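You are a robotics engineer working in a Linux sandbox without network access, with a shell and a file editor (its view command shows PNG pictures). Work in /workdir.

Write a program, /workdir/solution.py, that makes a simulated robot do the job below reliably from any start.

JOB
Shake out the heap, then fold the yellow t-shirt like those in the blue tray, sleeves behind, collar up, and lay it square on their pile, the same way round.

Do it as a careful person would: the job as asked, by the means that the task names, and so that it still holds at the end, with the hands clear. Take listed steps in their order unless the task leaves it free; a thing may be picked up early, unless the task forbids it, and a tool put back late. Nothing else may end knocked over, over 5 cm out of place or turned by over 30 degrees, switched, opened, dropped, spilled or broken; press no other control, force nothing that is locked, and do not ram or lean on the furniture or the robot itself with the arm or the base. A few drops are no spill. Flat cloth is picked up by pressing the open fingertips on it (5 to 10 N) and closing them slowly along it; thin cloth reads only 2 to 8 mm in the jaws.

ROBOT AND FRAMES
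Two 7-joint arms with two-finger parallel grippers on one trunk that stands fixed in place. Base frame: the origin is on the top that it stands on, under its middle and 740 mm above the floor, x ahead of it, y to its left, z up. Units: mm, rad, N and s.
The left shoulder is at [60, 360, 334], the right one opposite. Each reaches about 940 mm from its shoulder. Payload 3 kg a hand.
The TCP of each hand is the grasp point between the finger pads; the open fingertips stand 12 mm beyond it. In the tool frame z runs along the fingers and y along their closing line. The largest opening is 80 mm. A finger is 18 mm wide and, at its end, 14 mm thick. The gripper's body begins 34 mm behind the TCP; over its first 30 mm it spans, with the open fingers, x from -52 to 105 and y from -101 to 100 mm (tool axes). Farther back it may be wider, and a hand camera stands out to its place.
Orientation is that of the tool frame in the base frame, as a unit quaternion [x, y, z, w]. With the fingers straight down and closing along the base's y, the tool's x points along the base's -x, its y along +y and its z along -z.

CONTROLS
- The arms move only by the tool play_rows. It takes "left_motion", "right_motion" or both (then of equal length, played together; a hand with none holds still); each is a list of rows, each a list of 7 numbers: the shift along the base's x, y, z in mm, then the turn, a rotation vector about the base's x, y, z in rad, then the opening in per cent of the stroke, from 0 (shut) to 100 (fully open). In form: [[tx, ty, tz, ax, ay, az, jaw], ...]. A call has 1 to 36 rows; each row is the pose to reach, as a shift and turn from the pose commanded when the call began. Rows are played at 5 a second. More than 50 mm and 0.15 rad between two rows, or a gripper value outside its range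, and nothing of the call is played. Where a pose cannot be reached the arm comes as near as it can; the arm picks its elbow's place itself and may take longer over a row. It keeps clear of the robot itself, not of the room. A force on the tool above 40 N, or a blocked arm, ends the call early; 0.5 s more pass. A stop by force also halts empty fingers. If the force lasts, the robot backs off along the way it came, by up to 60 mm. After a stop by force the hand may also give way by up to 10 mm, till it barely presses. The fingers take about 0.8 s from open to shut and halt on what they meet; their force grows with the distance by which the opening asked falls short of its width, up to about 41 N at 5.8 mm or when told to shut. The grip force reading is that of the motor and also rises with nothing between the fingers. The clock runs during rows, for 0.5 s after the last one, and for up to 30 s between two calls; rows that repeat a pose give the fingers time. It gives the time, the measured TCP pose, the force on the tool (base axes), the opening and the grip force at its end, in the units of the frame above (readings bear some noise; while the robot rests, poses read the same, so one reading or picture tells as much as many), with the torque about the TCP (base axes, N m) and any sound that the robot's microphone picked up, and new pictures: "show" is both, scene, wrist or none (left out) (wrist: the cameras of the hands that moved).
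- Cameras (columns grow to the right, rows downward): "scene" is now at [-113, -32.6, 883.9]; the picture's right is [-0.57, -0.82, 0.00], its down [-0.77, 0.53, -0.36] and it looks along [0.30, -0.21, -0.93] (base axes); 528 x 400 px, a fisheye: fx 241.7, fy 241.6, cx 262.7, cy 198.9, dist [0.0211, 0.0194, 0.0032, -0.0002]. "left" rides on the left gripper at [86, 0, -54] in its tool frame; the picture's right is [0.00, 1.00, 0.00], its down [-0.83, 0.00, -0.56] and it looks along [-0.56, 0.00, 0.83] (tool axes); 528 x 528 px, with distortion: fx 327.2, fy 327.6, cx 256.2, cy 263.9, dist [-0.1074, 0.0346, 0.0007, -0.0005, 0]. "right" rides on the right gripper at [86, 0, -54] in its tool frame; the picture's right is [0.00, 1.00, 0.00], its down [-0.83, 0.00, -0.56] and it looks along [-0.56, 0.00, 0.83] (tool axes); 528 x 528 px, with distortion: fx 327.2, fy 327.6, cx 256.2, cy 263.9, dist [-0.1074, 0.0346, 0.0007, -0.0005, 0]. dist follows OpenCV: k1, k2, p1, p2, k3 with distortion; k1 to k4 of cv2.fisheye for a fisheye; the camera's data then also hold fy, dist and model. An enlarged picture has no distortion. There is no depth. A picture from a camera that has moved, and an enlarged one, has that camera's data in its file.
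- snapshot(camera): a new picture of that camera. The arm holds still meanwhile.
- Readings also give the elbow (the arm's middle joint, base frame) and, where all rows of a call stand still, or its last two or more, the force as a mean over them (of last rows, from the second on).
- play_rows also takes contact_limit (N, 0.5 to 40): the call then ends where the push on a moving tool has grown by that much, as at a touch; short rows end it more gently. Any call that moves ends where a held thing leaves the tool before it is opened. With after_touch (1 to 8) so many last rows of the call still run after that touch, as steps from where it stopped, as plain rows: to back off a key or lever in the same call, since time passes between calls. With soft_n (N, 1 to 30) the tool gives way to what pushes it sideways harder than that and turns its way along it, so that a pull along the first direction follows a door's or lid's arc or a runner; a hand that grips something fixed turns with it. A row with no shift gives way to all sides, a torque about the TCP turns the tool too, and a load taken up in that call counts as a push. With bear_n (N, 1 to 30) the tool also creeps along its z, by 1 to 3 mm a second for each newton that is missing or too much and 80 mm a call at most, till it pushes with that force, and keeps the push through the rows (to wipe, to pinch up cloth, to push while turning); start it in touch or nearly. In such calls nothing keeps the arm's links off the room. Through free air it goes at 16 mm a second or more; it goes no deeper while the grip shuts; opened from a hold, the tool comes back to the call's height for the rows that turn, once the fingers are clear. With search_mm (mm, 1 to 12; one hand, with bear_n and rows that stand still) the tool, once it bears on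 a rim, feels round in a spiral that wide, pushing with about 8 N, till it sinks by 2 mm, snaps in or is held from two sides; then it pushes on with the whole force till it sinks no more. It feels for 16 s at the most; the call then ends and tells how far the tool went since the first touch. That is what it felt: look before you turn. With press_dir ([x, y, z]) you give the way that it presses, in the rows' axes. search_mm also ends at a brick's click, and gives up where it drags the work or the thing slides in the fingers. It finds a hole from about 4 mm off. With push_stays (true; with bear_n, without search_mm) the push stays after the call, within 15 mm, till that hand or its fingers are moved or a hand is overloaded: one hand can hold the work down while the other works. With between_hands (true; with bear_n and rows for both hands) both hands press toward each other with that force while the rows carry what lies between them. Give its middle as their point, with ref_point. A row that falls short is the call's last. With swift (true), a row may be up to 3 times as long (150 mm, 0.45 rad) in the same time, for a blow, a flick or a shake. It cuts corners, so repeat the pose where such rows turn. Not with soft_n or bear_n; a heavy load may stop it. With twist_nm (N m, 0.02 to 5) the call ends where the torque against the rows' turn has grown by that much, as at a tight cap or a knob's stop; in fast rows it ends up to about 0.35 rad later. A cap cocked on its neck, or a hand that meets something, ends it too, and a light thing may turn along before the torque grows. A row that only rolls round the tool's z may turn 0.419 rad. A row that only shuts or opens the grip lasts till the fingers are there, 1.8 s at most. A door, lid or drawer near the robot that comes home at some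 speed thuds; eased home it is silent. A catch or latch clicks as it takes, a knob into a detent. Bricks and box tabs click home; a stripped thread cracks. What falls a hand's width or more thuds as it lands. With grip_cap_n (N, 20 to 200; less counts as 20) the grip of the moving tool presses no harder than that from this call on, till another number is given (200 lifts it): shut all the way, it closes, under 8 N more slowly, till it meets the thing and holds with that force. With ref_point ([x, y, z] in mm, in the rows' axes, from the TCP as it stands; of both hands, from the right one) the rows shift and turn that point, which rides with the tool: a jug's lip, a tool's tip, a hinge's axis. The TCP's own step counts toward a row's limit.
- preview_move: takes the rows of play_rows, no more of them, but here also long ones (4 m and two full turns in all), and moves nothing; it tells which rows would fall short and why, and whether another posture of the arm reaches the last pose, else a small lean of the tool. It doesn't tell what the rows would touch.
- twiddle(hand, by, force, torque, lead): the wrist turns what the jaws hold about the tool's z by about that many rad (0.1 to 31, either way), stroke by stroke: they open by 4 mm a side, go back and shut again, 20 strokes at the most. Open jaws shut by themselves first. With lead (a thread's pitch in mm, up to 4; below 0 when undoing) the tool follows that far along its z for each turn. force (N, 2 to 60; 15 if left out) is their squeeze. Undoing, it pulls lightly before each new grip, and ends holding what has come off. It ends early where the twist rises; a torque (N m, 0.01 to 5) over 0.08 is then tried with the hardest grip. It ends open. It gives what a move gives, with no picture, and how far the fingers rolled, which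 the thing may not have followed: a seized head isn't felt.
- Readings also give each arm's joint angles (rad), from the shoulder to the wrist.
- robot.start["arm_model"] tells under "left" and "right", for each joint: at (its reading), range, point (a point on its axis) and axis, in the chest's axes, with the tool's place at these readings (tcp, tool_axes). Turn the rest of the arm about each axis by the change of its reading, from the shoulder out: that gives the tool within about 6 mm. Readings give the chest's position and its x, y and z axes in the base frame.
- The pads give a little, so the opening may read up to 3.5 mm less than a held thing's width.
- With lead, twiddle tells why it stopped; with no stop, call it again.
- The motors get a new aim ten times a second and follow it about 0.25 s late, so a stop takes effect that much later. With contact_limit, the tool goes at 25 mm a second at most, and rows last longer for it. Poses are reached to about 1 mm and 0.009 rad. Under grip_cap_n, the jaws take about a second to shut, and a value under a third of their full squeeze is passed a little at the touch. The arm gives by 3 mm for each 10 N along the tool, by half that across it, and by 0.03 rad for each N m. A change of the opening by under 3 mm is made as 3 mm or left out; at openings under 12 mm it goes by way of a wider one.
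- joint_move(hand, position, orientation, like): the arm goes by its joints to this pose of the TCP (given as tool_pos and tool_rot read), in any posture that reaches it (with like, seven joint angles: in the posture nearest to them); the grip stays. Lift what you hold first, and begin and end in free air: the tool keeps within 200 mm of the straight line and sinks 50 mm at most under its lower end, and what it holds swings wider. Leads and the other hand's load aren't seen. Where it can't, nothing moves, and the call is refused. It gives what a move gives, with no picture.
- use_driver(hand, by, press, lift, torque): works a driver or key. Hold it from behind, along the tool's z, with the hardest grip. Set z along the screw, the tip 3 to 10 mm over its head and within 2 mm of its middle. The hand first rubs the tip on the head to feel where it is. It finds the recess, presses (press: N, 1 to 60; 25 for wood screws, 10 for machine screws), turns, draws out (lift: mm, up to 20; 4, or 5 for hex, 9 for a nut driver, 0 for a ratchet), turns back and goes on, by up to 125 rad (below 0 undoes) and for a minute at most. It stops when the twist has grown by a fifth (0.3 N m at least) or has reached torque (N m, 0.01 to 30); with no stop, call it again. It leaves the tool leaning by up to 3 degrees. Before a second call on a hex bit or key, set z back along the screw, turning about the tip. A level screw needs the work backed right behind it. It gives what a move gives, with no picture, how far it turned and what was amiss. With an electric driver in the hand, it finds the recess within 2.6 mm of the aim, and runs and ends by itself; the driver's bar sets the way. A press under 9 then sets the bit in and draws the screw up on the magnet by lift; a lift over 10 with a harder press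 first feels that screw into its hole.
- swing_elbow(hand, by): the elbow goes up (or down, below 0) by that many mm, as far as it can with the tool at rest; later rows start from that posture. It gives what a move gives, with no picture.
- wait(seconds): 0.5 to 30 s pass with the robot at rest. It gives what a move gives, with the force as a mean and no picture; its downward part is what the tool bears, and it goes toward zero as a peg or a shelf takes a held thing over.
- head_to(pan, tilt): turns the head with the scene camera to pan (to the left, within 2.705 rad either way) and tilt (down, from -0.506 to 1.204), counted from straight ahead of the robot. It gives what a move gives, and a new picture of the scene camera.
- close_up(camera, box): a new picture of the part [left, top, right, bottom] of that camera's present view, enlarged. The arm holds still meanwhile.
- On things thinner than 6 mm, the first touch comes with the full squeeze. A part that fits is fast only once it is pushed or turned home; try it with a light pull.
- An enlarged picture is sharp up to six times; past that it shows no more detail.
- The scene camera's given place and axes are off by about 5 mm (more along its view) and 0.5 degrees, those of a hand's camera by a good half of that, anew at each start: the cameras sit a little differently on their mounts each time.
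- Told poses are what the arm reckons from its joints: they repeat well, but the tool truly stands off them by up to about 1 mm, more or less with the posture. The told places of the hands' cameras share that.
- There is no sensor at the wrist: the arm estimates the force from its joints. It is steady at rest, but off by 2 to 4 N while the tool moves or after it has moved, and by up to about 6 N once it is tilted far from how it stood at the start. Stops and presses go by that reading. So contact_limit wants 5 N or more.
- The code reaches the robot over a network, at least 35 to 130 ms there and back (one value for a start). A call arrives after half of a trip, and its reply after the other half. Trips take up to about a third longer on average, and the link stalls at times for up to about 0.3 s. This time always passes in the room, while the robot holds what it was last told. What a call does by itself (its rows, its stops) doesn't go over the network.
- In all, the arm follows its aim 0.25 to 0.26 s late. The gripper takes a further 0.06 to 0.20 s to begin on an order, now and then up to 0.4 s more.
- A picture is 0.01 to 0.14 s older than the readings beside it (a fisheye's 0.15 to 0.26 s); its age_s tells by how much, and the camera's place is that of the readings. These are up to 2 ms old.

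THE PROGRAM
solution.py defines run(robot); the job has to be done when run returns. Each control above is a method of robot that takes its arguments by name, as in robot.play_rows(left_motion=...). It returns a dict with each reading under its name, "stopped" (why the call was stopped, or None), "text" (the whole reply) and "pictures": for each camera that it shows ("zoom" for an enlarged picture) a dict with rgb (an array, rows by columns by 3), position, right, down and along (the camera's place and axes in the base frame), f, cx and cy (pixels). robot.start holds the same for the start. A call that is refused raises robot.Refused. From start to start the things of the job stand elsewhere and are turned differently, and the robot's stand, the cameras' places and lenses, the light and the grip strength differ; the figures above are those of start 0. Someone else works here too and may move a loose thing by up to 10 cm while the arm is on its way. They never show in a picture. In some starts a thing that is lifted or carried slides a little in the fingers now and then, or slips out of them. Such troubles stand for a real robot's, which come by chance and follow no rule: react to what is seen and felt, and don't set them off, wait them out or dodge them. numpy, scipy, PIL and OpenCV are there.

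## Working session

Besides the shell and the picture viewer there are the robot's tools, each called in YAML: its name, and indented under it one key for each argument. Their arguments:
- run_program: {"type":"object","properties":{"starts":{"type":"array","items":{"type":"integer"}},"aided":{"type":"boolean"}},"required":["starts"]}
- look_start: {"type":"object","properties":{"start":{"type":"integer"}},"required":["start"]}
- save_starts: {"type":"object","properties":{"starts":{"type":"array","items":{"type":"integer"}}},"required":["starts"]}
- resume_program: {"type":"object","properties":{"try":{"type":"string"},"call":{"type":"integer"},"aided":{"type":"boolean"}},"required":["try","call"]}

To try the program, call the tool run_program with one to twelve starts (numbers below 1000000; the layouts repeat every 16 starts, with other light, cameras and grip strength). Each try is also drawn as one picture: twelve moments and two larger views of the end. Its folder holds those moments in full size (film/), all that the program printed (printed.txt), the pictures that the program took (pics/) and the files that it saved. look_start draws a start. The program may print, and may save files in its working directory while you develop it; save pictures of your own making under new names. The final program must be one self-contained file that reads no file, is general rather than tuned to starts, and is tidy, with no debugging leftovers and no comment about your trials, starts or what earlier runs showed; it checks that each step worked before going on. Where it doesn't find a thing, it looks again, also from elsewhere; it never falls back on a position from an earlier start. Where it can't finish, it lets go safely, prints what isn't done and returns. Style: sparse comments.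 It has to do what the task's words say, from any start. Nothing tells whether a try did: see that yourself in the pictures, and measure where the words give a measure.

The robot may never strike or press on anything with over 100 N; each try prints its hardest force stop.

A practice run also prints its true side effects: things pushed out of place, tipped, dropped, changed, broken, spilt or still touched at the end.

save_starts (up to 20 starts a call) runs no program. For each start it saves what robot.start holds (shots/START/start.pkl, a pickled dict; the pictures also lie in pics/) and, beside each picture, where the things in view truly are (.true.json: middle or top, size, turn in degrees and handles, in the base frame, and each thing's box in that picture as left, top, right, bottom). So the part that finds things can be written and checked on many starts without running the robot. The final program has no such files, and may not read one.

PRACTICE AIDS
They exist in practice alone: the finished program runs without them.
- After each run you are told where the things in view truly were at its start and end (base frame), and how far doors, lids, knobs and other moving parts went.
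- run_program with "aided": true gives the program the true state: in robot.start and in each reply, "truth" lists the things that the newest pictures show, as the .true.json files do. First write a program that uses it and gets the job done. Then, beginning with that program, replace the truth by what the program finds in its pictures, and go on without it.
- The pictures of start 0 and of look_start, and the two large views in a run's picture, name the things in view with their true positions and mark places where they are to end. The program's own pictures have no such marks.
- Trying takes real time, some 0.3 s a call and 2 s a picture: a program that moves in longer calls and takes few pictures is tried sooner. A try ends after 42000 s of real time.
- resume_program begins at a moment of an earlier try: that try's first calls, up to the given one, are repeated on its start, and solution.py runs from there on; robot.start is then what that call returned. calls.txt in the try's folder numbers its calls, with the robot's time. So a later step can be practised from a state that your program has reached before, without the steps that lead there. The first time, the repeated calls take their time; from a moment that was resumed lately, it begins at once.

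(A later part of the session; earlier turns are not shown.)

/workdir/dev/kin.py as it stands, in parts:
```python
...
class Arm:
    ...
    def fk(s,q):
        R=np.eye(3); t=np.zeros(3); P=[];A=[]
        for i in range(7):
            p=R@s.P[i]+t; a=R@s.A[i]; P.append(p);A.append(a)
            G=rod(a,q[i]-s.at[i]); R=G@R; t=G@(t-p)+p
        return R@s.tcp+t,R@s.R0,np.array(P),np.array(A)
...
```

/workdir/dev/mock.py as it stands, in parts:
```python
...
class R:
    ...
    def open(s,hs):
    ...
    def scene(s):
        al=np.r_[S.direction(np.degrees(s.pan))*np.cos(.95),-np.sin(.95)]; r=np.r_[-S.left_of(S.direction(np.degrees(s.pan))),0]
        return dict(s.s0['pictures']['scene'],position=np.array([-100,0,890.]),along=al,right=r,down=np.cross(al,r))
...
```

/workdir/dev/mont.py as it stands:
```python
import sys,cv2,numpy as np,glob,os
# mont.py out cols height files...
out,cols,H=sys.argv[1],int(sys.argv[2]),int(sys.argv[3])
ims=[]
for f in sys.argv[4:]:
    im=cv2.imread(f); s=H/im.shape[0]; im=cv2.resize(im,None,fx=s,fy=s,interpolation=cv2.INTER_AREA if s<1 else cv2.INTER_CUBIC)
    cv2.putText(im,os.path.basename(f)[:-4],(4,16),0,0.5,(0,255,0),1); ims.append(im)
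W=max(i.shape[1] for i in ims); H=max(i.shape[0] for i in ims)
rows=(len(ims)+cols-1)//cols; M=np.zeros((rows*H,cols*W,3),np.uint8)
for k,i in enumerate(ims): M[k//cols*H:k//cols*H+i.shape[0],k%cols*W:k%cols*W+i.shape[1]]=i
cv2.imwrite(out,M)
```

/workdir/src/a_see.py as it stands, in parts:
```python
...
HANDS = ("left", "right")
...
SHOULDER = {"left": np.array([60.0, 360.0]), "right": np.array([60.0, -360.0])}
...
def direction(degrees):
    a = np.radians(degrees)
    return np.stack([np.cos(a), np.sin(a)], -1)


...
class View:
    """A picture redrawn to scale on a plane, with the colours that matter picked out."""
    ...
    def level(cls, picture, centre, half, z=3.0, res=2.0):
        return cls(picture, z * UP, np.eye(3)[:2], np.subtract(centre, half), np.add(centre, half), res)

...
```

View /workdir/view/m.png

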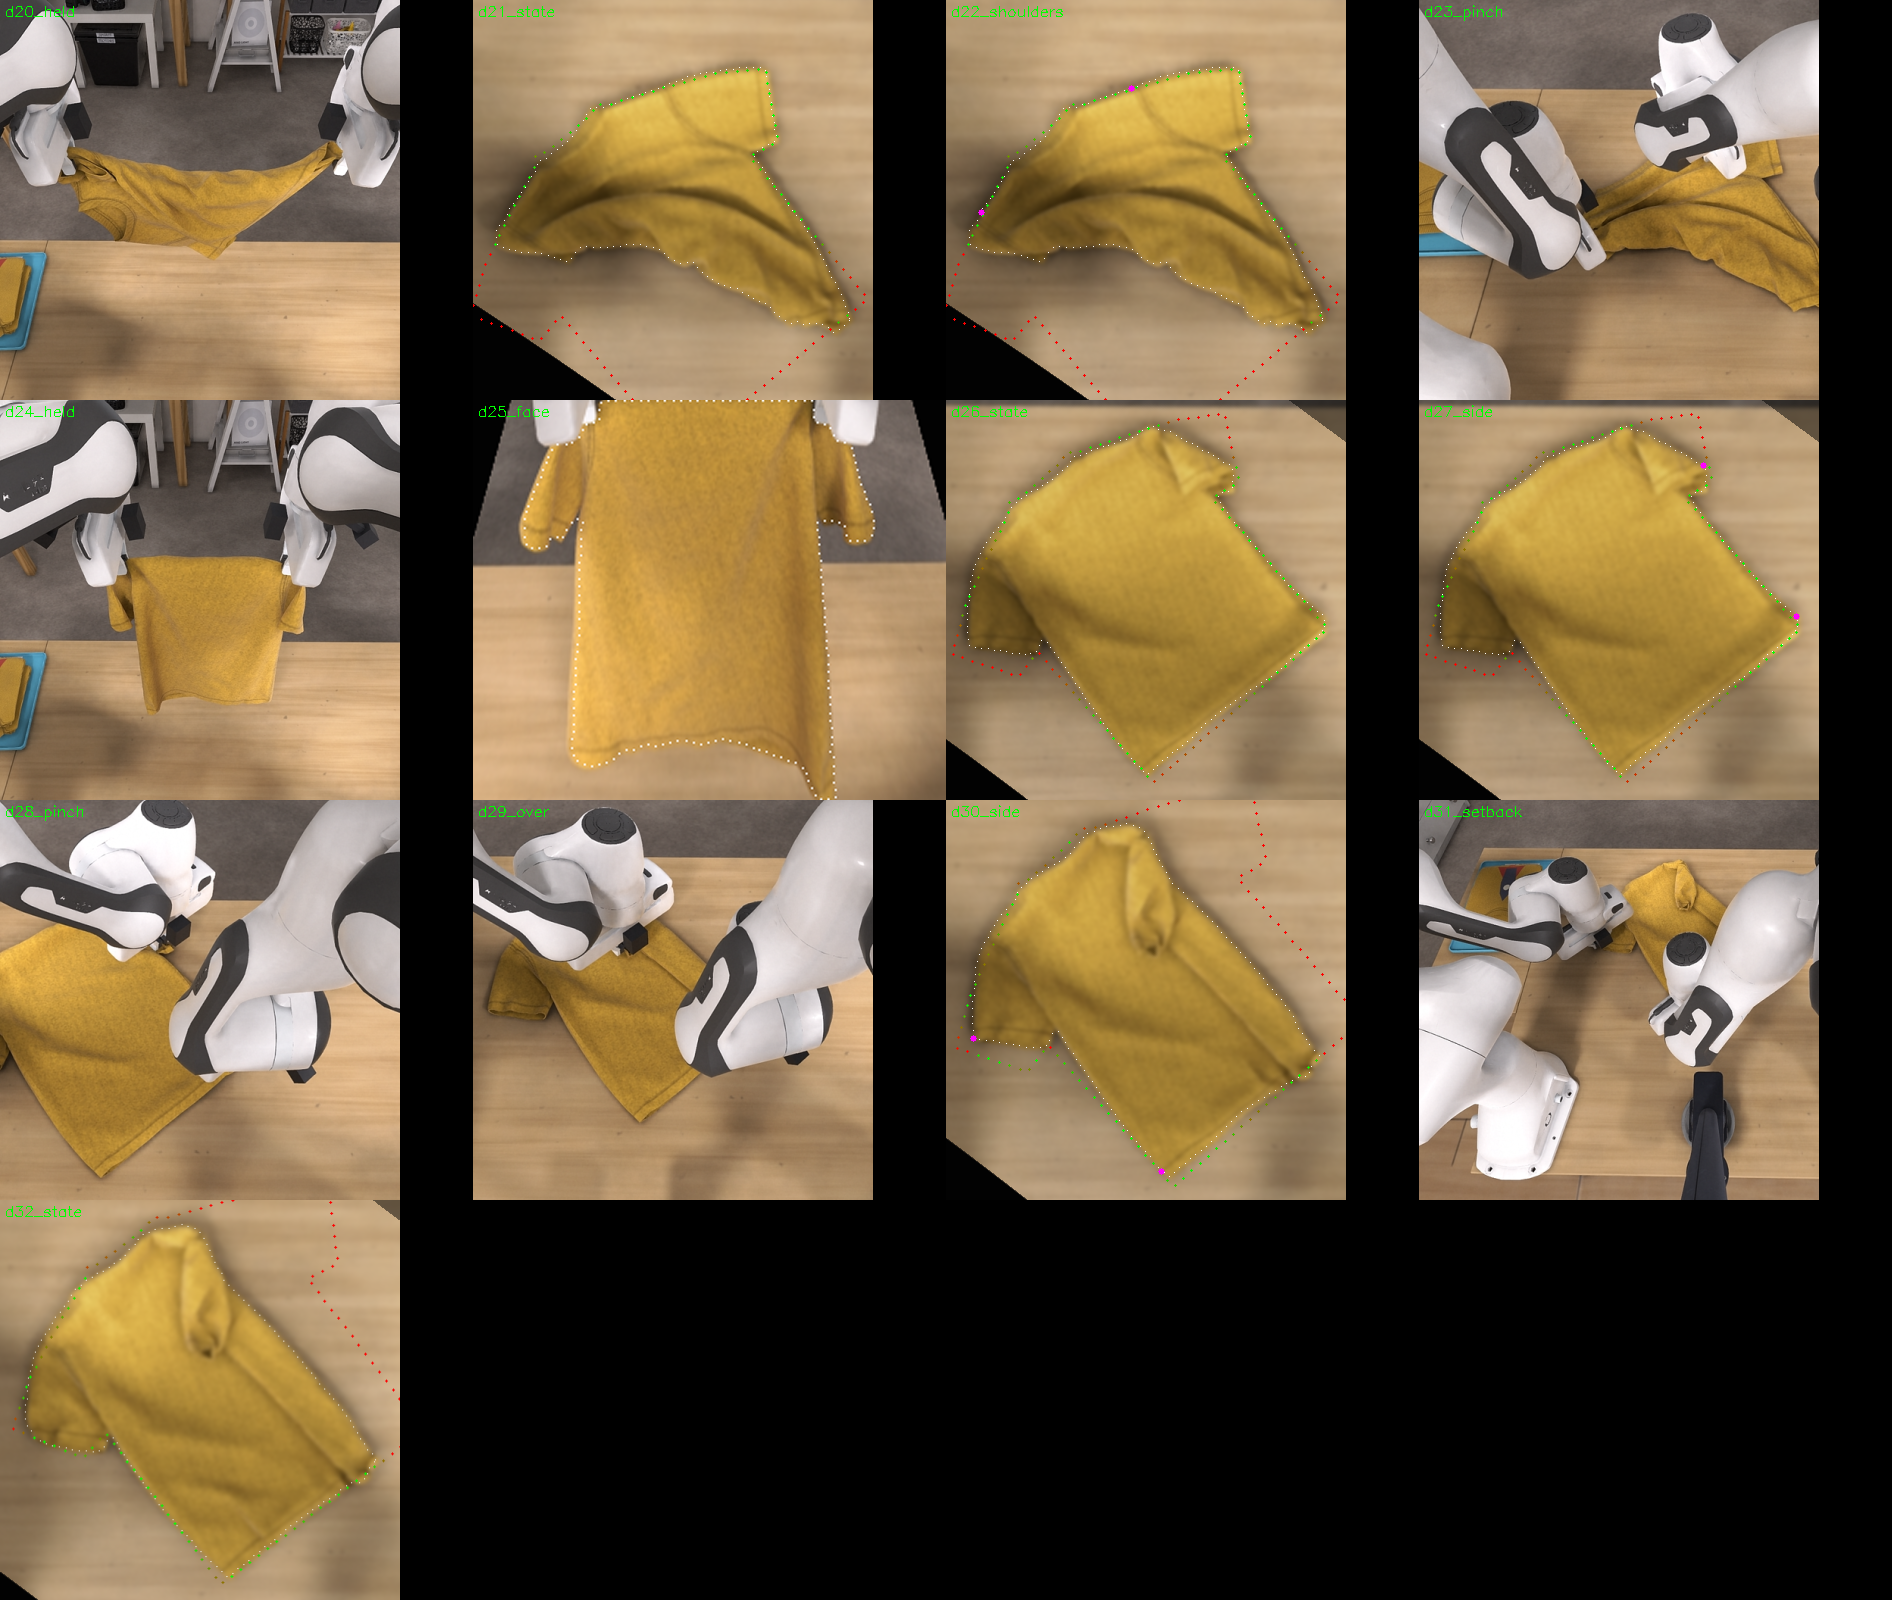

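```bash
cd /workdir; ls runs/008_start{1,8,12,4,2,5}/ | grep -E 'state|held|face|shoulders|:' | tr '\n' ' '; python3 - <<'E'
import glob,os,re
fs=[]
for s in (1,8,12,4,2):
    L=sorted(glob.glob(f'/workdir/runs/008_start{s}/d*.png'))
    for i,f in enumerate(L):
        if 'face' in f:
            sh=[g for g in L[:i] if 'shoulders' in g][-1]; held=L[i-1]; nxt=[g for g in L[i:] if 'state' in g][:1]
            fs+= [sh,held]+nxt
print(fs)
os.system('cd /workdir; python3 dev/mont.py view/m.png 6 330 '+' '.join(fs))
E
```

```text
runs/008_start1/: d03_state.png d16_held.png d17_state.png d18_shoulders.png d20_state.png d21_shoulders.png d23_held.png d24_face.png d25_state.png d35_held.png d36_state.png d37_shoulders.png d39_held.png d40_face.png d41_state.png runs/008_start12/: d03_state.png d12_held.png d13_state.png d14_shoulders.png d16_held.png d17_face.png d18_state.png d21_state.png runs/008_start2/: d03_state.png d20_held.png d21_state.png d23_state.png d24_shoulders.png d26_held.png d27_face.png d28_state.png d29_shoulders.png runs/008_start4/: d03_state.png d16_held.png d17_state.png d18_shoulders.png d20_held.png d21_face.png d22_state.png d32_held.png d33_state.png d34_shoulders.png d36_state.png d37_shoulders.png d39_held.png d40_face.png d41_state.png d42_shoulders.png d44_held.png d45_face.png d46_state.png runs/008_start5/: d03_state.png d16_held.png d17_state.png d19_state.png d28_held.png d29_state.png d30_shoulders.png d32_held.png d33_face.png runs/008_start8/: d03_state.png d16_held.png d17_state.png d18_shoulders.png d20_state.png d21_shoulders.png d23_held.png d24_face.png d25_state.png ['/workdir/runs/008_start1/d21_shoulders.png', '/workdir/runs/008_start1/d23_held.png', '/workdir/runs/008_start1/d25_state.png', '/workdir/runs/008_start1/d37_shoulders.png',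 '/workdir/runs/008_start1/d39_held.png', '/workdir/runs/008_start1/d41_state.png', '/workdir/runs/008_start8/d21_shoulders.png', '/workdir/runs/008_start8/d23_held.png', '/workdir/runs/008_start8/d25_state.png', '/workdir/runs/008_start12/d14_shoulders.png', '/workdir/runs/008_start12/d16_held.png', '/workdir/runs/008_start12/d18_state.png', '/workdir/runs/008_start4/d18_shoulders.png', '/workdir/runs/008_start4/d20_held.png', '/workdir/runs/008_start4/d22_state.png', '/workdir/runs/008_start4/d37_shoulders.png', '/workdir/runs/008_start4/d39_held.png', '/workdir/runs/008_start4/d41_state.png', '/workdir/runs/008_start4/d42_shoulders.png', '/workdir/runs/008_start4/d44_held.png', '/workdir/runs/008_start4/d46_state.png', '/workdir/runs/008_start2/d24_shoulders.png', '/workdir/runs/008_start2/d26_held.png', '/workdir/runs/008_start2/d28_state.png']
```

View /workdir/view/m.png

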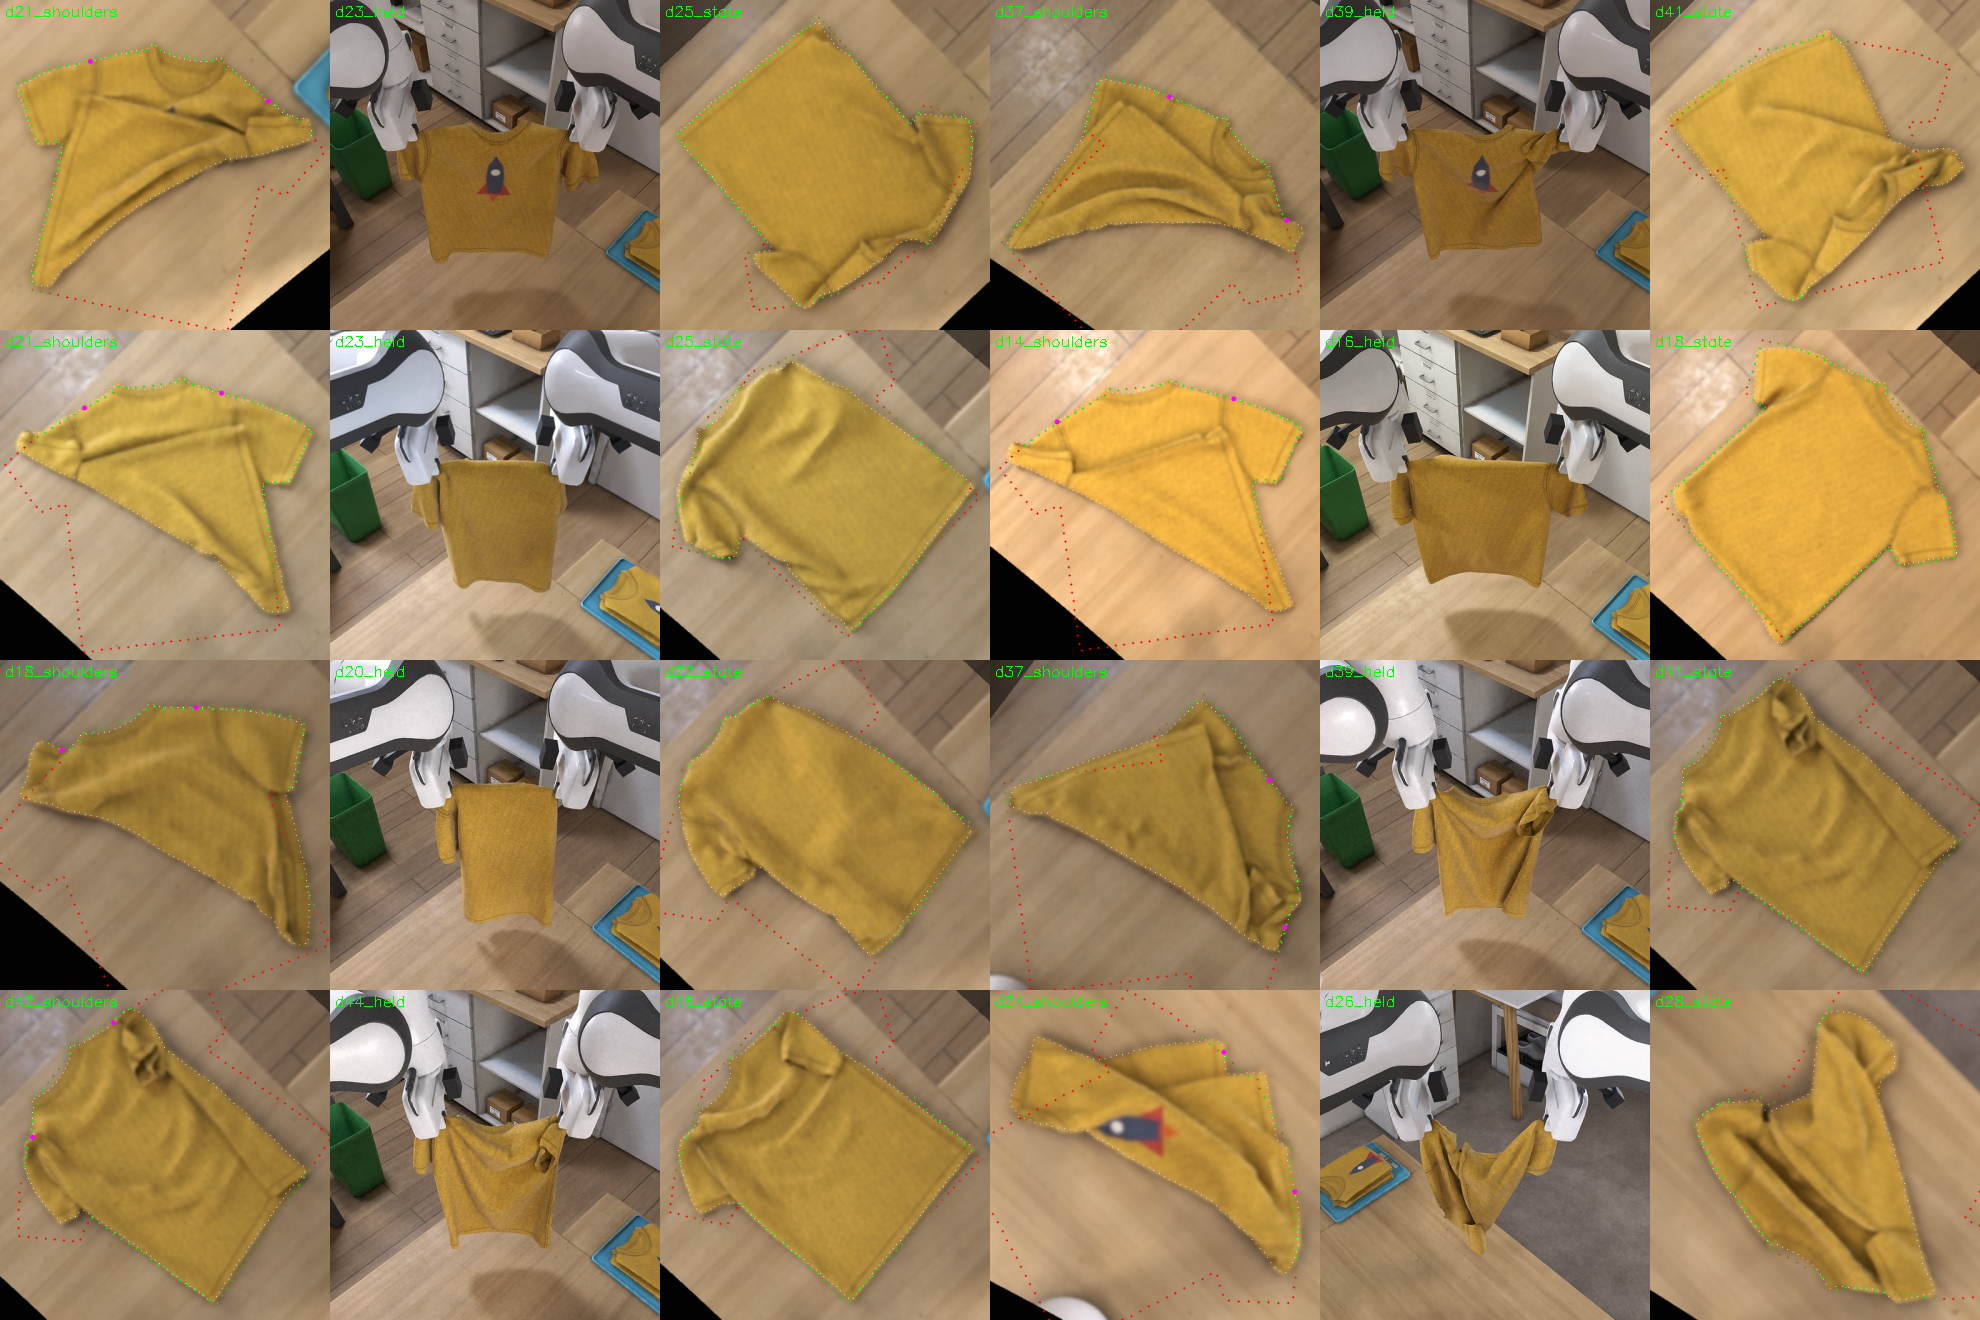

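```bash
cd /workdir; tail -8 runs/008_start5/log.txt | cut -c1-300; cat runs/008_start9/log.txt | cut -c1-300; ls runs/008_start5/film runs/008_start9/film runs/008_start3/pics | tr '\n' ' '; python3 dev/mont.py view/m.png 2 600 runs/008_start5/film/$(ls runs/008_start5/film | tail -1) runs/008_start9/film/$(ls runs/008_start9/film | tail -1) runs/008_start5/film/$(ls runs/008_start5/film | tail -2 | head -1) runs/008_start9/film/$(ls runs/008_start9/film | tail -2| head -1)
```

```text
[89 128s]   mv 2706 l [709, -10, 428] F[0, 1, -2] g2.2 q[-0.1, 0.8, 1.1, 1.1, -0.8, 1.4, -1.6] r [483, -200, 427] F[0, 1, -1] g3.1 q[1.4, -0.5, -0.8, 2.2, -0.4, 1.4, -0.0]
[90 132s]   mv 2763 l [452, 294, 24] F[0, 0, 0] g2.2 q[-1.0, 0.6, 0.9, 2.6, -1.3, 0.5, -1.4] r [227, 104, 24] F[1, 0, -1] g3.1 q[1.7, 0.5, -0.4, 2.3, 0.6, 0.4, 0.1]
[91 133s]   mv 2778 l [454, 295, 104] F[1, 1, -2] g44.2 q[-1.3, 0.5, 1.3, 2.7, -0.9, 0.6, -1.6] r [227, 106, 104] F[0, 1, -1] g44.0 q[1.8, 0.3, -0.6, 2.4, 0.4, 0.5, 0.3]
[92 136s]   TEXT play_rows stopped in row 7 (right hand): the arm was blocked (forearm on something outside); the commanded pose is now the measured one the right forearm leant on something, up to 125 N | hardest press of base, trunk or arm so far: 118 N
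[92 136s]   mv 2790 l [443, 88, 527] F[0, 0, -2] g44.2 q[-1.7, 0.1, 2.4, 1.6, -0.1, 1.9, -0.0] r [399, -345, 280] F[0, 0, -2] g44.0 q[1.0, -0.9, -0.9, 2.7, -0.7, 1.2, -0.2]
[92 136s] SETBACK stopped in row 7 (right hand): the arm was blocked (forearm on something outside); the commanded pose is now the measured one
[93 136s] peek 34 setback [[689.0, 37.0, 3.0], [448.0, -160.0, 2.0], [188.0, 23.0, 5.0], [540.0, 286.0, 1.0]] [372.0, 160.0, 6.0] 38.0
[93 136s] QUIT
[0 0s] start 9 {'w': 30, 'over': 3, 'zrel': 22, 'sweep': 25, 'roll': 0, 'cross': 'collar', 'cw': 30, 'czrel': 50, 'csweep': 0, 'croll': 25, 'carry': 'collar', 'kw': 45, 'grip_u': 125}
[1 2s]   TEXT play_rows stopped in row 7 (right hand): the arm was blocked; the commanded pose is now the measured one the right forearm leant on something, up to 106 N | hardest press of base, trunk or arm so far: 93 N
[1 2s]   mv 5 l [374, 564, 392] F[2, 1, 1] g80.0 q[-0.4, -0.6, -0.2, 2.5, -0.1, 1.2, -0.5] r [402, -408, 392] F[1, 1, 2] g80.0 q[0.3, -0.7, -0.3, 2.5, -0.2, 1.3, 0.1]
[1 2s] SETBACK stopped in row 7 (right hand): the arm was blocked; the commanded pose is now the measured one
[2 3s]   TEXT play_rows None the right forearm leant on something, up to 21 N | hardest press of base, trunk or arm so far: 93 N
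[2 3s]   mv 8 l [374, 564, 392] F[1, 1, 0] g60.1 q[-0.4, -0.6, -0.2, 2.5, -0.1, 1.2, -0.5] r [402, -408, 393] F[-1, 1, 0] g60.1 q[0.3, -0.7, -0.3, 2.5, -0.2, 1.3, 0.1]
[3 4s]   TEXT play_rows None hardest press of base, trunk or arm so far: 93 N
[3 4s]   mv 11 l [374, 564, 392] F[1, 2, 0] g60.1 q[-0.4, -0.6, -0.2, 2.5, -0.1, 1.2, -0.5] r [402, -408, 392] F[0, 1, 0] g60.1 q[0.3, -0.7, -0.3, 2.5, -0.2, 1.3, 0.1]
[4 6s]   TEXT play_rows stopped in row 2 (right hand): the arm was blocked; the commanded pose is now the measured one the right forearm leant on something, up to 45 N | hardest press of base, trunk or arm so far: 93 N
[4 6s]   mv 15 l [373, 565, 393] F[1, 2, 2] g60.1 q[-0.4, -0.6, -0.2, 2.5, -0.1, 1.2, -0.5] r [400, -415, 393] F[-2, 0, -1] g60.1 q[0.2, -0.7, -0.3, 2.5, -0.2, 1.3, 0.0]
[4 6s] SETBACK stopped in row 2 (right hand): the arm was blocked; the commanded pose is now the measured one
[4 6s] QUIT
runs/008_start3/pics: 000_left.json 000_left.png 000_right.json 000_right.png 000_scene.json 000_scene.png 002_scene.json 002_scene.png 004_left.json 004_left.png 006_left.json 006_left.png 008_scene.json 008_scene.png 010_left.json 010_left.png 012_left.json 012_left.png 014_scene.json 014_scene.png 016_left.json 016_left.png 018_left.json 018_left.png 019_zoom.json 019_zoom.png 024_scene.json 024_scene.png 026_left.json 026_left.png 028_left.json 028_left.png 031_scene.json 031_scene.png 033_left.json 033_left.png 035_left.json 035_left.png 038_scene.json 038_scene.png 040_left.json 040_left.png 042_left.json 042_left.png 043_zoom.json 043_zoom.png  runs/008_start5/film: 00_0s.png 01_10s.png 02_20s.png 03_33s.png 04_45s.png 05_58s.png 06_71s.png 07_83s.png 08_96s.png 09_112s.png 10_126s.png 11_136s.png  runs/008_start9/film: 00_0s.png 01_0s.png 02_0s.png 03_6s.png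 04_6s.png 05_6s.png 06_6s.png 07_6s.png 08_6s.png 09_6s.png 10_6s.png 11_6s.png 
```

View /workdir/view/m.png

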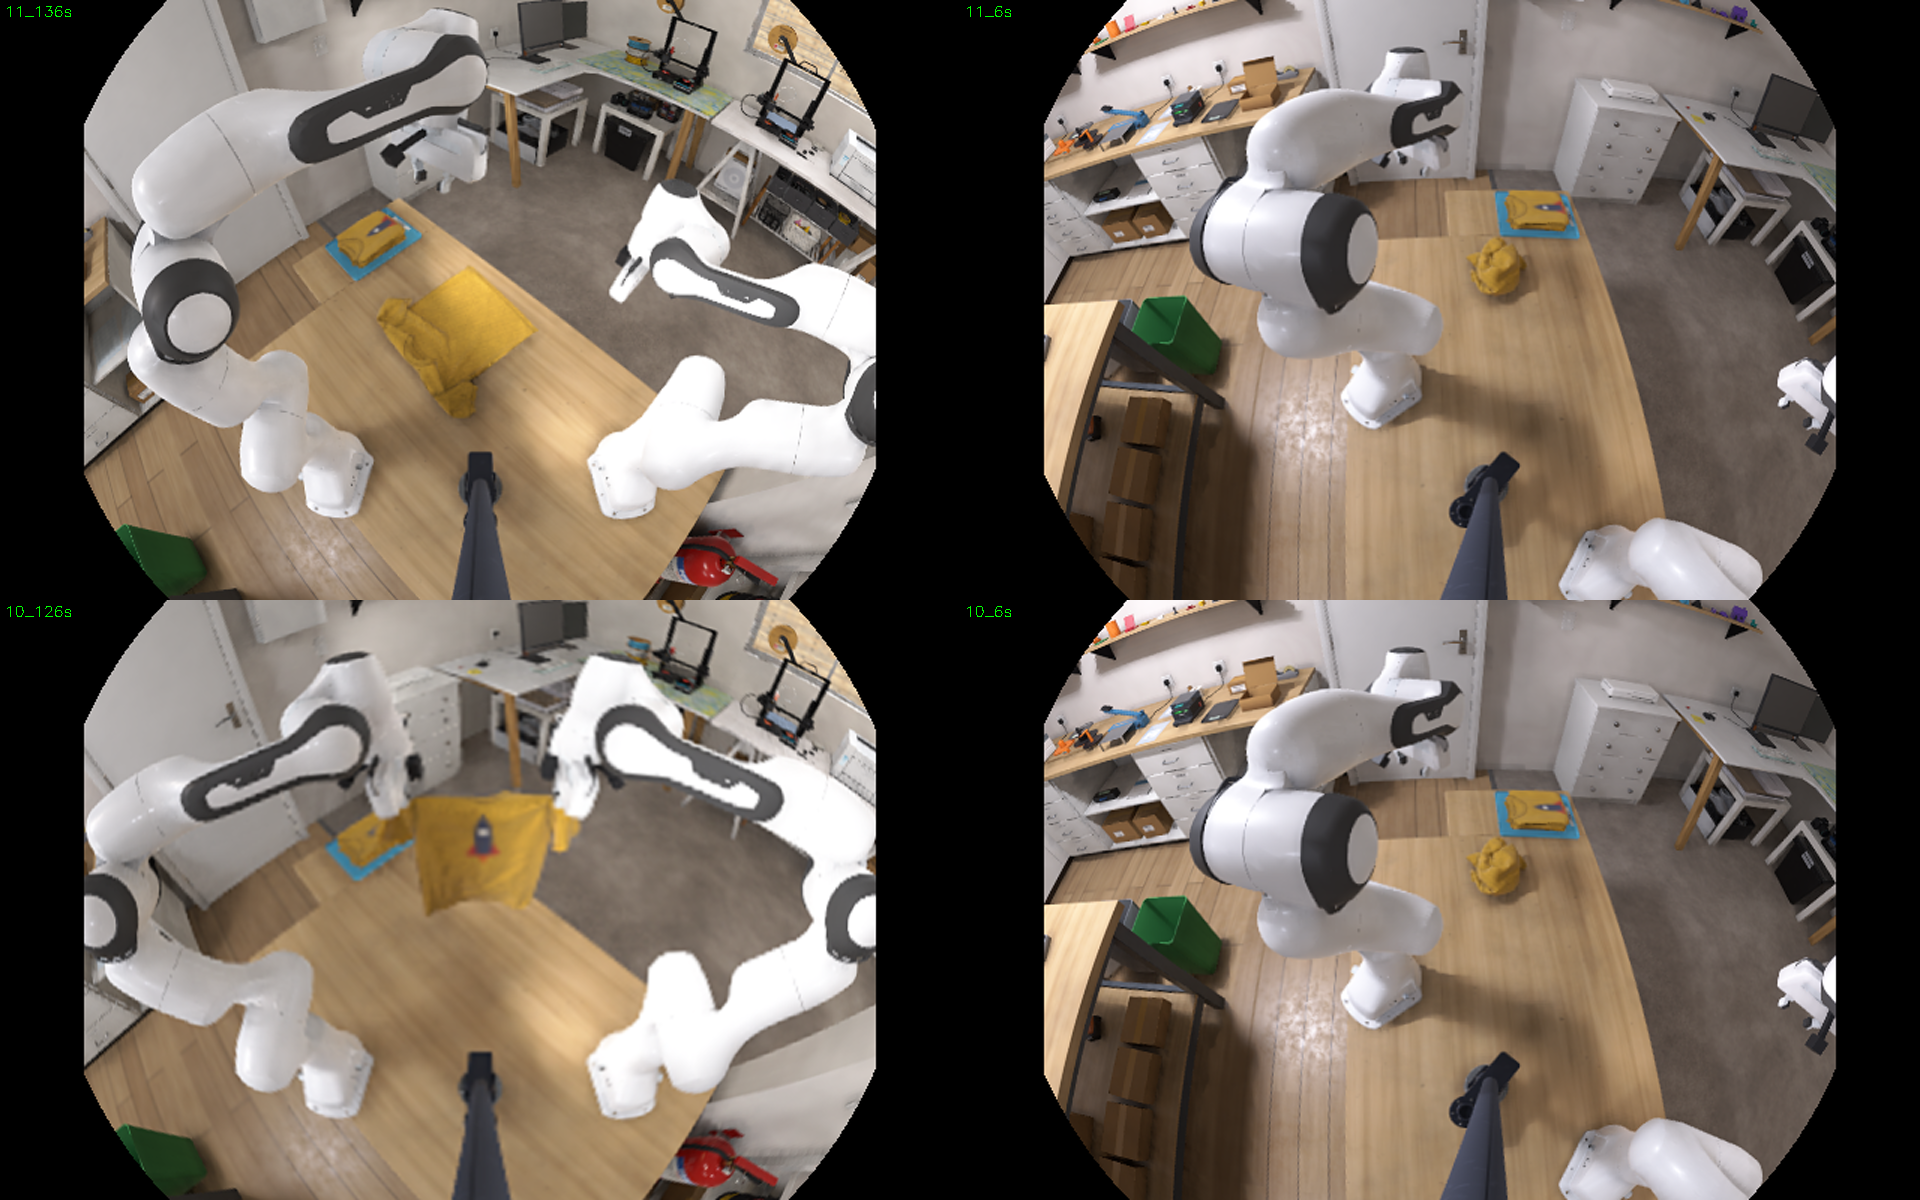

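```bash
cd /workdir; cat dev/kin.py | head -70; cat dev/t2.py | head -40; grep -n "elbow" runs/008_start9/calls.txt | head -3; head -c 900 runs/008_start9/calls.txt; ls shots/5 shots/5/pics
```

```text
import numpy as np, pickle
from scipy.spatial.transform import Rotation as Rot
_M=pickle.load(open('/workdir/shots/0/start.pkl','rb'))['arm_model']
def rod(a,t):
    K=np.array([[0,-a[2],a[1]],[a[2],0,-a[0]],[-a[1],a[0],0]]); return np.eye(3)+np.sin(t)*K+(1-np.cos(t))*K@K
class Arm:
    def __init__(s,h):
        m=_M[h]; s.at=np.array(m['at']); s.lim=np.array(m['range']); s.P=np.array(m['point'])+[0,0,334]; s.A=np.array(m['axis']); s.A/=np.linalg.norm(s.A,axis=1)[:,None]
        s.tcp=np.array(m['tcp'])+[0,0,334]; s.R0=Rot.from_matrix(np.array(m['tool_axes']).T).as_matrix(); s.q=s.at.copy(); s.h=h
    def fk(s,q):
        R=np.eye(3); t=np.zeros(3); P=[];A=[]
        for i in range(7):
            p=R@s.P[i]+t; a=R@s.A[i]; P.append(p);A.append(a)
            G=rod(a,q[i]-s.at[i]); R=G@R; t=G@(t-p)+p
        return R@s.tcp+t,R@s.R0,np.array(P),np.array(A)
    def ik(s,p,R,q=None,it=25):
        q=(s.q if q is None else q).copy(); lo,hi=s.lim.T
        for k in range(it):
            x,X,P,A=s.fk(q); e=np.r_[(p-x)/300,Rot.from_matrix(R@X.T).as_rotvec()]
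            J=np.vstack([np.cross(A,x-P).T/300,A.T])
            Ji=J.T@np.linalg.inv(J@J.T+1e-4*np.eye(6))
            g=np.maximum(0,lo+0.3-q)-np.maximum(0,q-hi+0.3); g[2]-=0.03*q[2]
            dq=Ji@e+((np.eye(7)-Ji@J)@g*0.3 if k<it-5 else 0)
            dq*=min(1,0.2/(abs(dq).max()+1e-9)); q=np.clip(q+dq,lo,hi)
        x,X,P,A=s.fk(q)
        return q,np.linalg.norm(p-x)+100*np.linalg.norm(Rot.from_matrix(R@X.T).as_rotvec())
    def move(s,p,R,verbose=True):
        p=np.array(p,float); x,X,_,_=s.fk(s.q); rv=Rot.from_matrix(R@X.T).as_rotvec()
        n=int(max(np.linalg.norm(p-x)/40,np.linalg.norm(rv)/0.13))+1; worst=0; mg=9
        for k in range(1,n+1):
            s.q,e=s.ik(x+(p-x)*k/n,Rot.from_rotvec(rv*k/n).as_matrix()@X,it=12); worst=max(worst,e); mg=min(mg,np.minimum(s.q-s.lim[:,0],s.lim[:,1]-s.q).min())
        _,_,P,_=s.fk(s.q)
        if verbose: print(s.h,p.round(),'err %.1f margin %.2f'%(worst,mg),'q',s.q.round(2),'elbow',P[3].round(),'wrist',P[4].round())
        return worst,mg
DOWN=np.diag([-1.,1,-1])
def ori(yaw=0,pitch=0,roll=0): return Rot.from_euler('ZYX',[yaw,pitch,roll],degrees=True).as_matrix()@DOWN
import sys,pickle,json,time,glob; sys.path.insert(0,'dev'); sys.path.insert(0,'src')
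from a_see import *
ims=[]
for s in range(16):
    d=pickle.load(open(f'shots/{s}/start.pkl','rb')); p=d['pictures']['scene']
    T=json.load(open(glob.glob(f'shots/{s}/pics/*scene*.true.json')[0]))['things']
    t0=time.time()
    v=View.level(p,(450,0),(650,950),z=24,res=4); pile=find_pile(v)
    tp=[t for t in T if t['name'].startswith('folded')]
    v0=View.level(p,(450,0),(650,950),z=0,res=4)
    o=np.clip(v0.rgb,0,255).astype(np.uint8)[:,:,::-1].copy()
    px=lambda q:tuple(((q-v.low)/4).astype(int).tolist())
    if pile is not None:
        f,size=collar_frame(pile)
        tb=Table(v0,f)
        print(s,f.origin.round(),round(wrap(f.angle)),size.round(),pile.shows_motif,[(t['centre'][:2],t['yaw']) for t in tp[:1]],[(int(heading(n)),int(o_)) for n,o_ in tb.edges],round(time.time()-t0,2))
        for n,off in tb.edges: cv2.line(o,px(n*off-left_of(n)*900),px(n*off+left_of(n)*900),(0,0,255),1)
        cv2.line(o,px(f.origin),px(f.world(0,150)),(0,255,0),2)
    else: print(s,'no pile')
    ims.append(np.ascontiguousarray(np.rot90(o)[:,::-1])[::1,::1])
M=np.vstack([np.hstack(ims[i*4:i*4+4]) for i in range(4)]); cv2.imwrite('view/m.png',cv2.resize(M,None,fx=.75,fy=.75,interpolation=cv2.INTER_AREA))
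1 1.9 s play_rows
2 3.3 s play_rows
3 4.1 s play_rows
4 5.8 s play_rows
shots/5:
pics
start.pkl

shots/5/pics:
000_left.json
000_left.png
000_left.true.json
000_right.json
000_right.png
000_right.true.json
000_scene.json
000_scene.png
000_scene.true.json
```

```bash
cd /workdir; cat dev/mock.py
```

```text
import sys,os,pickle,json,glob,numpy as np,cv2,importlib.util,time
sys.path.insert(0,'/workdir/dev')
from kin import Arm
from scipy.spatial.transform import Rotation as Rot
st=int(sys.argv[1]); L=st%16; face=int(sys.argv[2]) if len(sys.argv)>2 else 1
d=f'/tmp/mock/m_start{st}'; os.system(f'rm -rf {d}'); os.makedirs(d); os.chdir(d)
sp=importlib.util.spec_from_file_location('S','/workdir/solution.py'); S=importlib.util.module_from_spec(sp); sp.loader.exec_module(S)
LAY={0:(550,160,47,271,30,500),1:(479,-511,-43,397,-196,550),2:(747,453,47,454,375,480),3:(410,-444,-44,345,-93,534),4:(406,-439,-46,334,-119,542),5:(815,385,47,490,325,490),6:(820,360,47,515,283,490),7:(489,753,91,322,470,710),8:(420,-425,-41,330,-91,534),9:(815,415,47,519,374,490),10:(509,543,93,364,270,710),11:(392,-452,-44,345,-105,534),12:(354,-483,-43,362,-110,534),13:(525,535,89,348,249,726),14:(421,648,93,377,376,720),15:(531,117,42,189,78,475)}[L]
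F=S.Frame(LAY[:2],LAY[2]+90)
def rect(F,w,l,z): return np.array([S.vec(F.world(u*w/2,v*l/2),z) for u,v in((1,1),(1,-1),(-1,-1),(-1,1))])
TPL=np.vstack([S.HALF_SHIRT,S.HALF_SHIRT[-2:0:-1]*[-1,1]]); ROC=np.array([(0,-102),(15,-130),(30,-202),(-30,-202),(-15,-130)],float)
Y,N=(200,160,50),(60,65,100)
def lift(P,z=3): return np.c_[P,np.full(len(P),z)]
def fold(polys,p,n):
    out=[]
    for P in polys:
        Q=S.resample(P,4)[0]; s=(Q-p)@n
        if (s<0).sum()>2: out.append(Q-np.maximum(s,0)[:,None]*n*1.0 if 0 else Q[s<=0])
        if (s>0).sum()>2: out.append((Q-2*s[:,None]*n)[s>0])
    return out
class R:
    class Refused(Exception): pass
    def __init__(s):
        s.s0=pickle.load(open(f'/workdir/shots/{L}/start.pkl','rb')); s.arm={h:Arm(h) for h in S.HANDS}
        s.p={h:np.array(s.s0[h+'_tool_pos']) for h in S.HANDS}; s.R={h:Rot.from_quat(s.s0[h+'_tool_rot']) for h in S.HANDS}; s.j=dict(left=100,right=100)
        for h in S.HANDS: s.arm[h].q=np.array(s.s0[h+'_joint angles'])
        s.t=0; s.pan=0; s.state='heap'; s.polys=[]; s.motif=None; s.held={}; s.L=385; s.start=s.read(); s.worst={}
    def read(s,**k):
        r=dict(stopped=None,text='',clock=s.t,pictures={},**k)
        for h in S.HANDS: r.update({h+'_tool_pos':s.p[h].tolist(),h+'_tool_rot':s.R[h].as_quat().tolist(),h+'_finger_gap':max(s.j[h]*.8,3.),h+'_ft_force':[0,0,0],h+'_joint angles':s.arm[h].q.tolist()})
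        return r
    def preview_move(s,**k): r=s.read(); r['text']='every row is in reach'; return r
    def play_rows(s,swift=False,**k):
        M={h:np.array(k[h+'_motion']) for h in S.HANDS if h+'_motion' in k}; n=len(next(iter(M.values()))); assert 1<=n<=36
        p0,R0=dict(s.p),dict(s.R); lim=3 if swift else 1; prev=dict(s.p)
        for i in range(n):
            for h,m in M.items():
                assert len(m)==n
                p=p0[h]+m[i,:3]; Rr=Rot.from_rotvec(m[i,3:6])*R0[h]
                assert np.linalg.norm(p-s.p[h])<=50*lim and (Rr*s.R[h].inv()).magnitude()<=.15*lim,(h,i,p-s.p[h],(Rr*s.R[h].inv()).magnitude())
                e,mg=s.arm[h].move(p,Rr.as_matrix(),False)
                if e>3 or mg<0.05: s.worst[(S._S['calls']+1,h)]=(p.round().tolist(),round(e),round(mg,2),s.arm[h].q.round(1).tolist())
                s.p[h],s.R[h]=p,Rr
            closed=[h for h,m in M.items() if m[i,6]==0 and s.j[h]>0]; opened=[h for h,m in M.items() if m[i,6]>0 and s.j[h]==0]
            for h,m in M.items(): s.j[h]=m[i,6]
            if closed: s.close(closed)
            if opened: s.open(opened)
            elif len(s.held)==2 and s.p['left'][2]>150: s.high=(s.p['left']+s.p['right'])[:2]/2
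        s.t+=0.6+0.22*n; return s.read()
    def close(s,hs):
        for h in hs: s.held[h]=s.p[h].copy()
        if s.state=='heap': s.state='hang'
        elif s.state=='hang': s.state='diag'; s.last=hs[0]
        elif s.state=='laid': s.state='shoulders'
    def open(s,hs):
        l,r=s.p['left'][:2],s.p['right'][:2]; mid=(l+r)/2
        if s.state=='diag' and len(hs)==1: s.state='hang'; s.L=475
        elif s.state in('diag','shoulders'):
            c=S.left_of(S.unit(l-r)); c=c*np.sign(c@(mid-s.high))
            if s.state=='diag':
                A,B=np.array([-150,-405.]),np.array([235,-115.]); e=S.unit(B-A); nrm=-S.left_of(e); w=S.unit(s.p[s.last][:2]-mid)
                T=lambda P:mid+((P-(A+B)/2)@e)[:,None]*w+((P-(A+B)/2)@nrm)[:,None]*c
                s.polys=[T(P) for P in fold([TPL],A+10*nrm,nrm)]; s.motif=T(ROC); s.state='laid'
            else:
                f=S.Frame(mid+62*c,S.heading(c)); s.polys=[f.world(TPL[:,:1],TPL[:,1:])]; s.motif=None; s.state='flat'
        elif s.state=='flat' and len(hs)==2:
            a,b=s.held['left'][:2],l; s.polys=fold(s.polys,(a+b)/2,S.unit(a-b))
        elif s.state=='flat': s.polys=[]
        for h in hs: s.held.pop(h,None)
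    def render(s,c,shape):
        im=np.full((*shape,3),(120,110,110),np.uint8); far=S.direction(LAY[2]+90) if LAY[2]<0 else -S.direction(LAY[2]+90)
        T=S.Frame(far*(LAY[5]-400),S.heading(far)); Pf=lambda P:F.world(P[:,:1],P[:,1:]+114)
        items=[(rect(T,2000,800,0),(200,160,120)),(rect(F,230,290,8),(90,165,195)),(rect(F,189,229,10),Y),(rect(F,189,229,46),Y),(lift(Pf(ROC),46),N)]
        if s.state=='heap': items.append((lift(np.array(LAY[3:5])+100*S.direction(np.arange(0,360,20.)),40),Y))
        elif s.state=='hang':
            p=s.p[next(iter(s.held))]; a=S.vec(S.left_of(S.unit(p[:2]-c['position'][:2])),0); items.append((np.array([p,p+50*a-(s.L-80)*S.UP,p-s.L*S.UP+[15,-12,0],p-50*a-(s.L-80)*S.UP]),Y))
        elif s.state in('shoulders','diag'):
            l,r=s.p['left'],s.p['right']; items.append((np.array([l,r,r-360*S.UP,l-360*S.UP]),Y))
            if face<0: items.append(((l+r)/2+np.c_[ROC[:,0]*0,ROC[:,0],ROC[:,1]+50],N))
        else:
            items+=[(lift(P),Y) for P in s.polys]
            if s.motif is not None: items.append((lift(s.motif),N))
        for P,col in items:
            Q=np.vstack([np.linspace(a,b,max(2,int(np.linalg.norm(a-b)/30))) for a,b in zip(P,np.roll(P,-1,0))]); U=S.project(c,Q); U=U[U[:,0]>-9e3]
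            if len(U)>2: cv2.fillPoly(im,[np.round(U*8).astype(np.int32)],col,cv2.LINE_AA,3)
        return dict(c,rgb=im)
    def scene(s):
        al=np.r_[S.direction(np.degrees(s.pan))*np.cos(.95),-np.sin(.95)]; r=np.r_[-S.left_of(S.direction(np.degrees(s.pan))),0]
        return dict(s.s0['pictures']['scene'],position=np.array([-100,0,890.]),along=al,right=r,down=np.cross(al,r))
    def head_to(s,pan,tilt): s.pan=pan; s.t+=1.4; r=s.read(); r['pictures']['scene']=s.render(s.scene(),(400,528)); return r
    def snapshot(s,camera):
        r=s.read(); s.t+=.1
        if camera=='scene': r['pictures']['scene']=s.render(s.scene(),(400,528)); return r
        Q=s.R[camera]; c=dict(s.s0['pictures'][camera],position=s.p[camera]+Q.apply([86,0,-54]),right=Q.apply([0,1,0]),down=Q.apply([-.829,0,-.559]),along=Q.apply([-.559,0,.829]))
        r['pictures'][camera]=s.render(c,(528,528)); return r
    def close_up(s,camera,box):
        c=s.scene(); m=np.array([box[0]+box[2],box[1]+box[3]])/2-[c['cx'],c['cy']]; t=np.linalg.norm(m)/c['f']; m=S.unit(m)
        al=np.cos(t)*c['along']+np.sin(t)*(m[0]*c['right']+m[1]*c['down']); rt=S.unit(np.cross(c['down'],al))
        z=dict(position=c['position'],along=al,right=rt,down=np.cross(al,rt),f=264/np.tan((box[2]-box[0])/2/c['f']),cx=264,cy=264)
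        r=s.read(); r['pictures']['zoom']=s.render(z,(528,528)); return r
r=R(); S.LIMITS['real']=1e9; S.run(r)
log=open('log.txt').read()
print('==',st,face,'t=%.0f'%r.t,[l.split('] ',1)[-1] for l in log.split('\n') if any(k in l for k in(' place ','SETBACK','carry cost','END','QUIT'))])
if 'Traceback' in log: print(log[log.index('Traceback'):][-900:])
for k,v in r.worst.items(): print('   IK',k,v)
```

```bash
cd /workdir; cat > dev/t4.py <<'E'
import sys,pickle,json,glob; sys.path.insert(0,'dev'); sys.path.insert(0,'src')
from a_see import *
from kin import Arm
a=Arm('right')
for q in ([1.0,-0.9,-0.9,2.7,-0.7,1.2,-0.2],[0.3,-0.7,-0.3,2.5,-0.2,1.3,0.1],[0.2,-0.7,-0.3,2.5,-0.2,1.3,0.0]):
    x,X,P,A=a.fk(np.array(q)); print(x.round(),'elbow',P[3].round(),'w',((P[3][:2]-[60,-360])@direction(-135.)).round())
ims=[]
def load(f):
    j=json.load(open(f+'.json')); j['rgb']=cv2.imread(f+'.png')[:,:,::-1]; return j
for s in (5,9,2,3,12,10,7,1):
    fs=sorted(glob.glob(f'runs/008_start{s}/pics/*scene.png'))
    p=load(fs[min(1,len(fs)-1)][:-4])
    v=View.level(p,(250,0),(750,950),z=0,res=4); o=np.clip(v.rgb,0,255).astype(np.uint8)[:,:,::-1].copy()
    px=lambda q:tuple(((q-v.low)/4).astype(int).tolist())
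    for h in HANDS:
        for r in (100,200,300): cv2.circle(o,px(SHOULDER[h]),r//4,(0,0,255),1)
    o=np.ascontiguousarray(np.rot90(o)[:,::-1]); cv2.putText(o,str(s),(5,25),0,.8,(0,255,0),2); ims.append(o)
cv2.imwrite('view/m.png',np.vstack([np.hstack(ims[:4]),np.hstack(ims[4:])]))
E
python3 dev/t4.py; python3 - <<'E'
import pickle
for s in range(16):
    d=pickle.load(open(f'/workdir/shots/{s}/start.pkl','rb')); print(s,d['left_tool_pos'],d['left_elbow'],d['right_tool_pos'],d['right_elbow'],d['head pan, tilt'])
E
```

```text
[ 408. -339.  287.] elbow [  -2. -576.  571.] w 197.0
[ 414. -386.  406.] elbow [ -70. -426.  626.] w 138.0
[ 410. -421.  406.] elbow [ -76. -412.  626.] w 133.0
0 [470.7, 436.9, 321.2] [20.9, 351.0, 658.0] [632.1, -95.5, 337.6] [204.9, -299.1, 620.1] [-0.607, 1.201]
1 [550.3, -102.6, 325.6] [200.0, 220.0, 594.0] [368.7, -390.7, 325.3] [-99.2, -335.9, 617.9] [-0.185, 1.201]
2 [441.4, 506.6, 331.6] [9.9, 340.1, 655.9] [483.1, 43.1, 365.4] [142.0, -286.8, 641.9] [0.595, 0.784]
3 [484.9, -24.7, 277.8] [153.0, 279.1, 636.8] [432.5, -523.6, 312.2] [16.1, -338.9, 656.9] [-0.229, 1.018]
4 [524.8, 20.7, 292.4] [158.0, 291.9, 638.0] [367.7, -374.2, 277.2] [-86.0, -337.9, 625.1] [-0.052, 1.073]
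5 [349.0, 509.4, 324.0] [-66.0, 293.1, 628.0] [484.0, 30.0, 309.3] [146.1, -284.1, 639.9] [1.033, 0.887]
6 [437.0, 542.6, 368.9] [10.1, 339.9, 656.0] [598.1, 22.0, 307.6] [216.0, -253.9, 601.0] [-0.131, 1.201]
7 [406.8, 520.5, 370.8] [-26.1, 326.0, 647.0] [628.6, 11.4, 325.9] [234.2, -256.0, 590.1] [1.196, 0.857]
8 [611.7, -3.4, 319.1] [216.9, 257.0, 602.0] [366.8, -423.6, 337.0] [-96.9, -325.9, 618.9] [0.269, 0.77]
9 [459.0, 490.8, 305.6] [27.9, 353.9, 659.1] [551.7, 94.1, 323.1] [207.0, -233.0, 597.1] [0.74, 0.991]
10 [387.3, 548.9, 286.5] [3.0, 321.1, 653.2] [647.7, 3.6, 320.7] [246.1, -255.1, 580.9] [0.279, 1.087]
11 [484.6, -25.7, 368.6] [134.9, 294.9, 645.1] [413.8, -518.9, 371.8] [-20.2, -327.0, 649.0] [0.358, 1.201]
12 [484.8, -23.9, 331.8] [139.8, 291.0, 643.1] [411.1, -559.0, 299.1] [21.1, -335.0, 657.0] [-0.759, 1.201]
13 [325.5, 467.2, 370.6] [-121.9, 293.0, 597.0] [551.6, 95.6, 334.8] [206.0, -233.0, 596.9] [0.138, 1.049]
14 [459.6, 489.8, 358.8] [13.0, 345.0, 657.1] [484.6, 25.0, 355.1] [136.0, -293.0, 644.9] [1.14, 0.977]
15 [421.2, 548.0, 300.7] [21.0, 340.2, 657.8] [555.7, 67.6, 291.8] [205.9, -242.0, 602.1] [0.419, 1.201]
```

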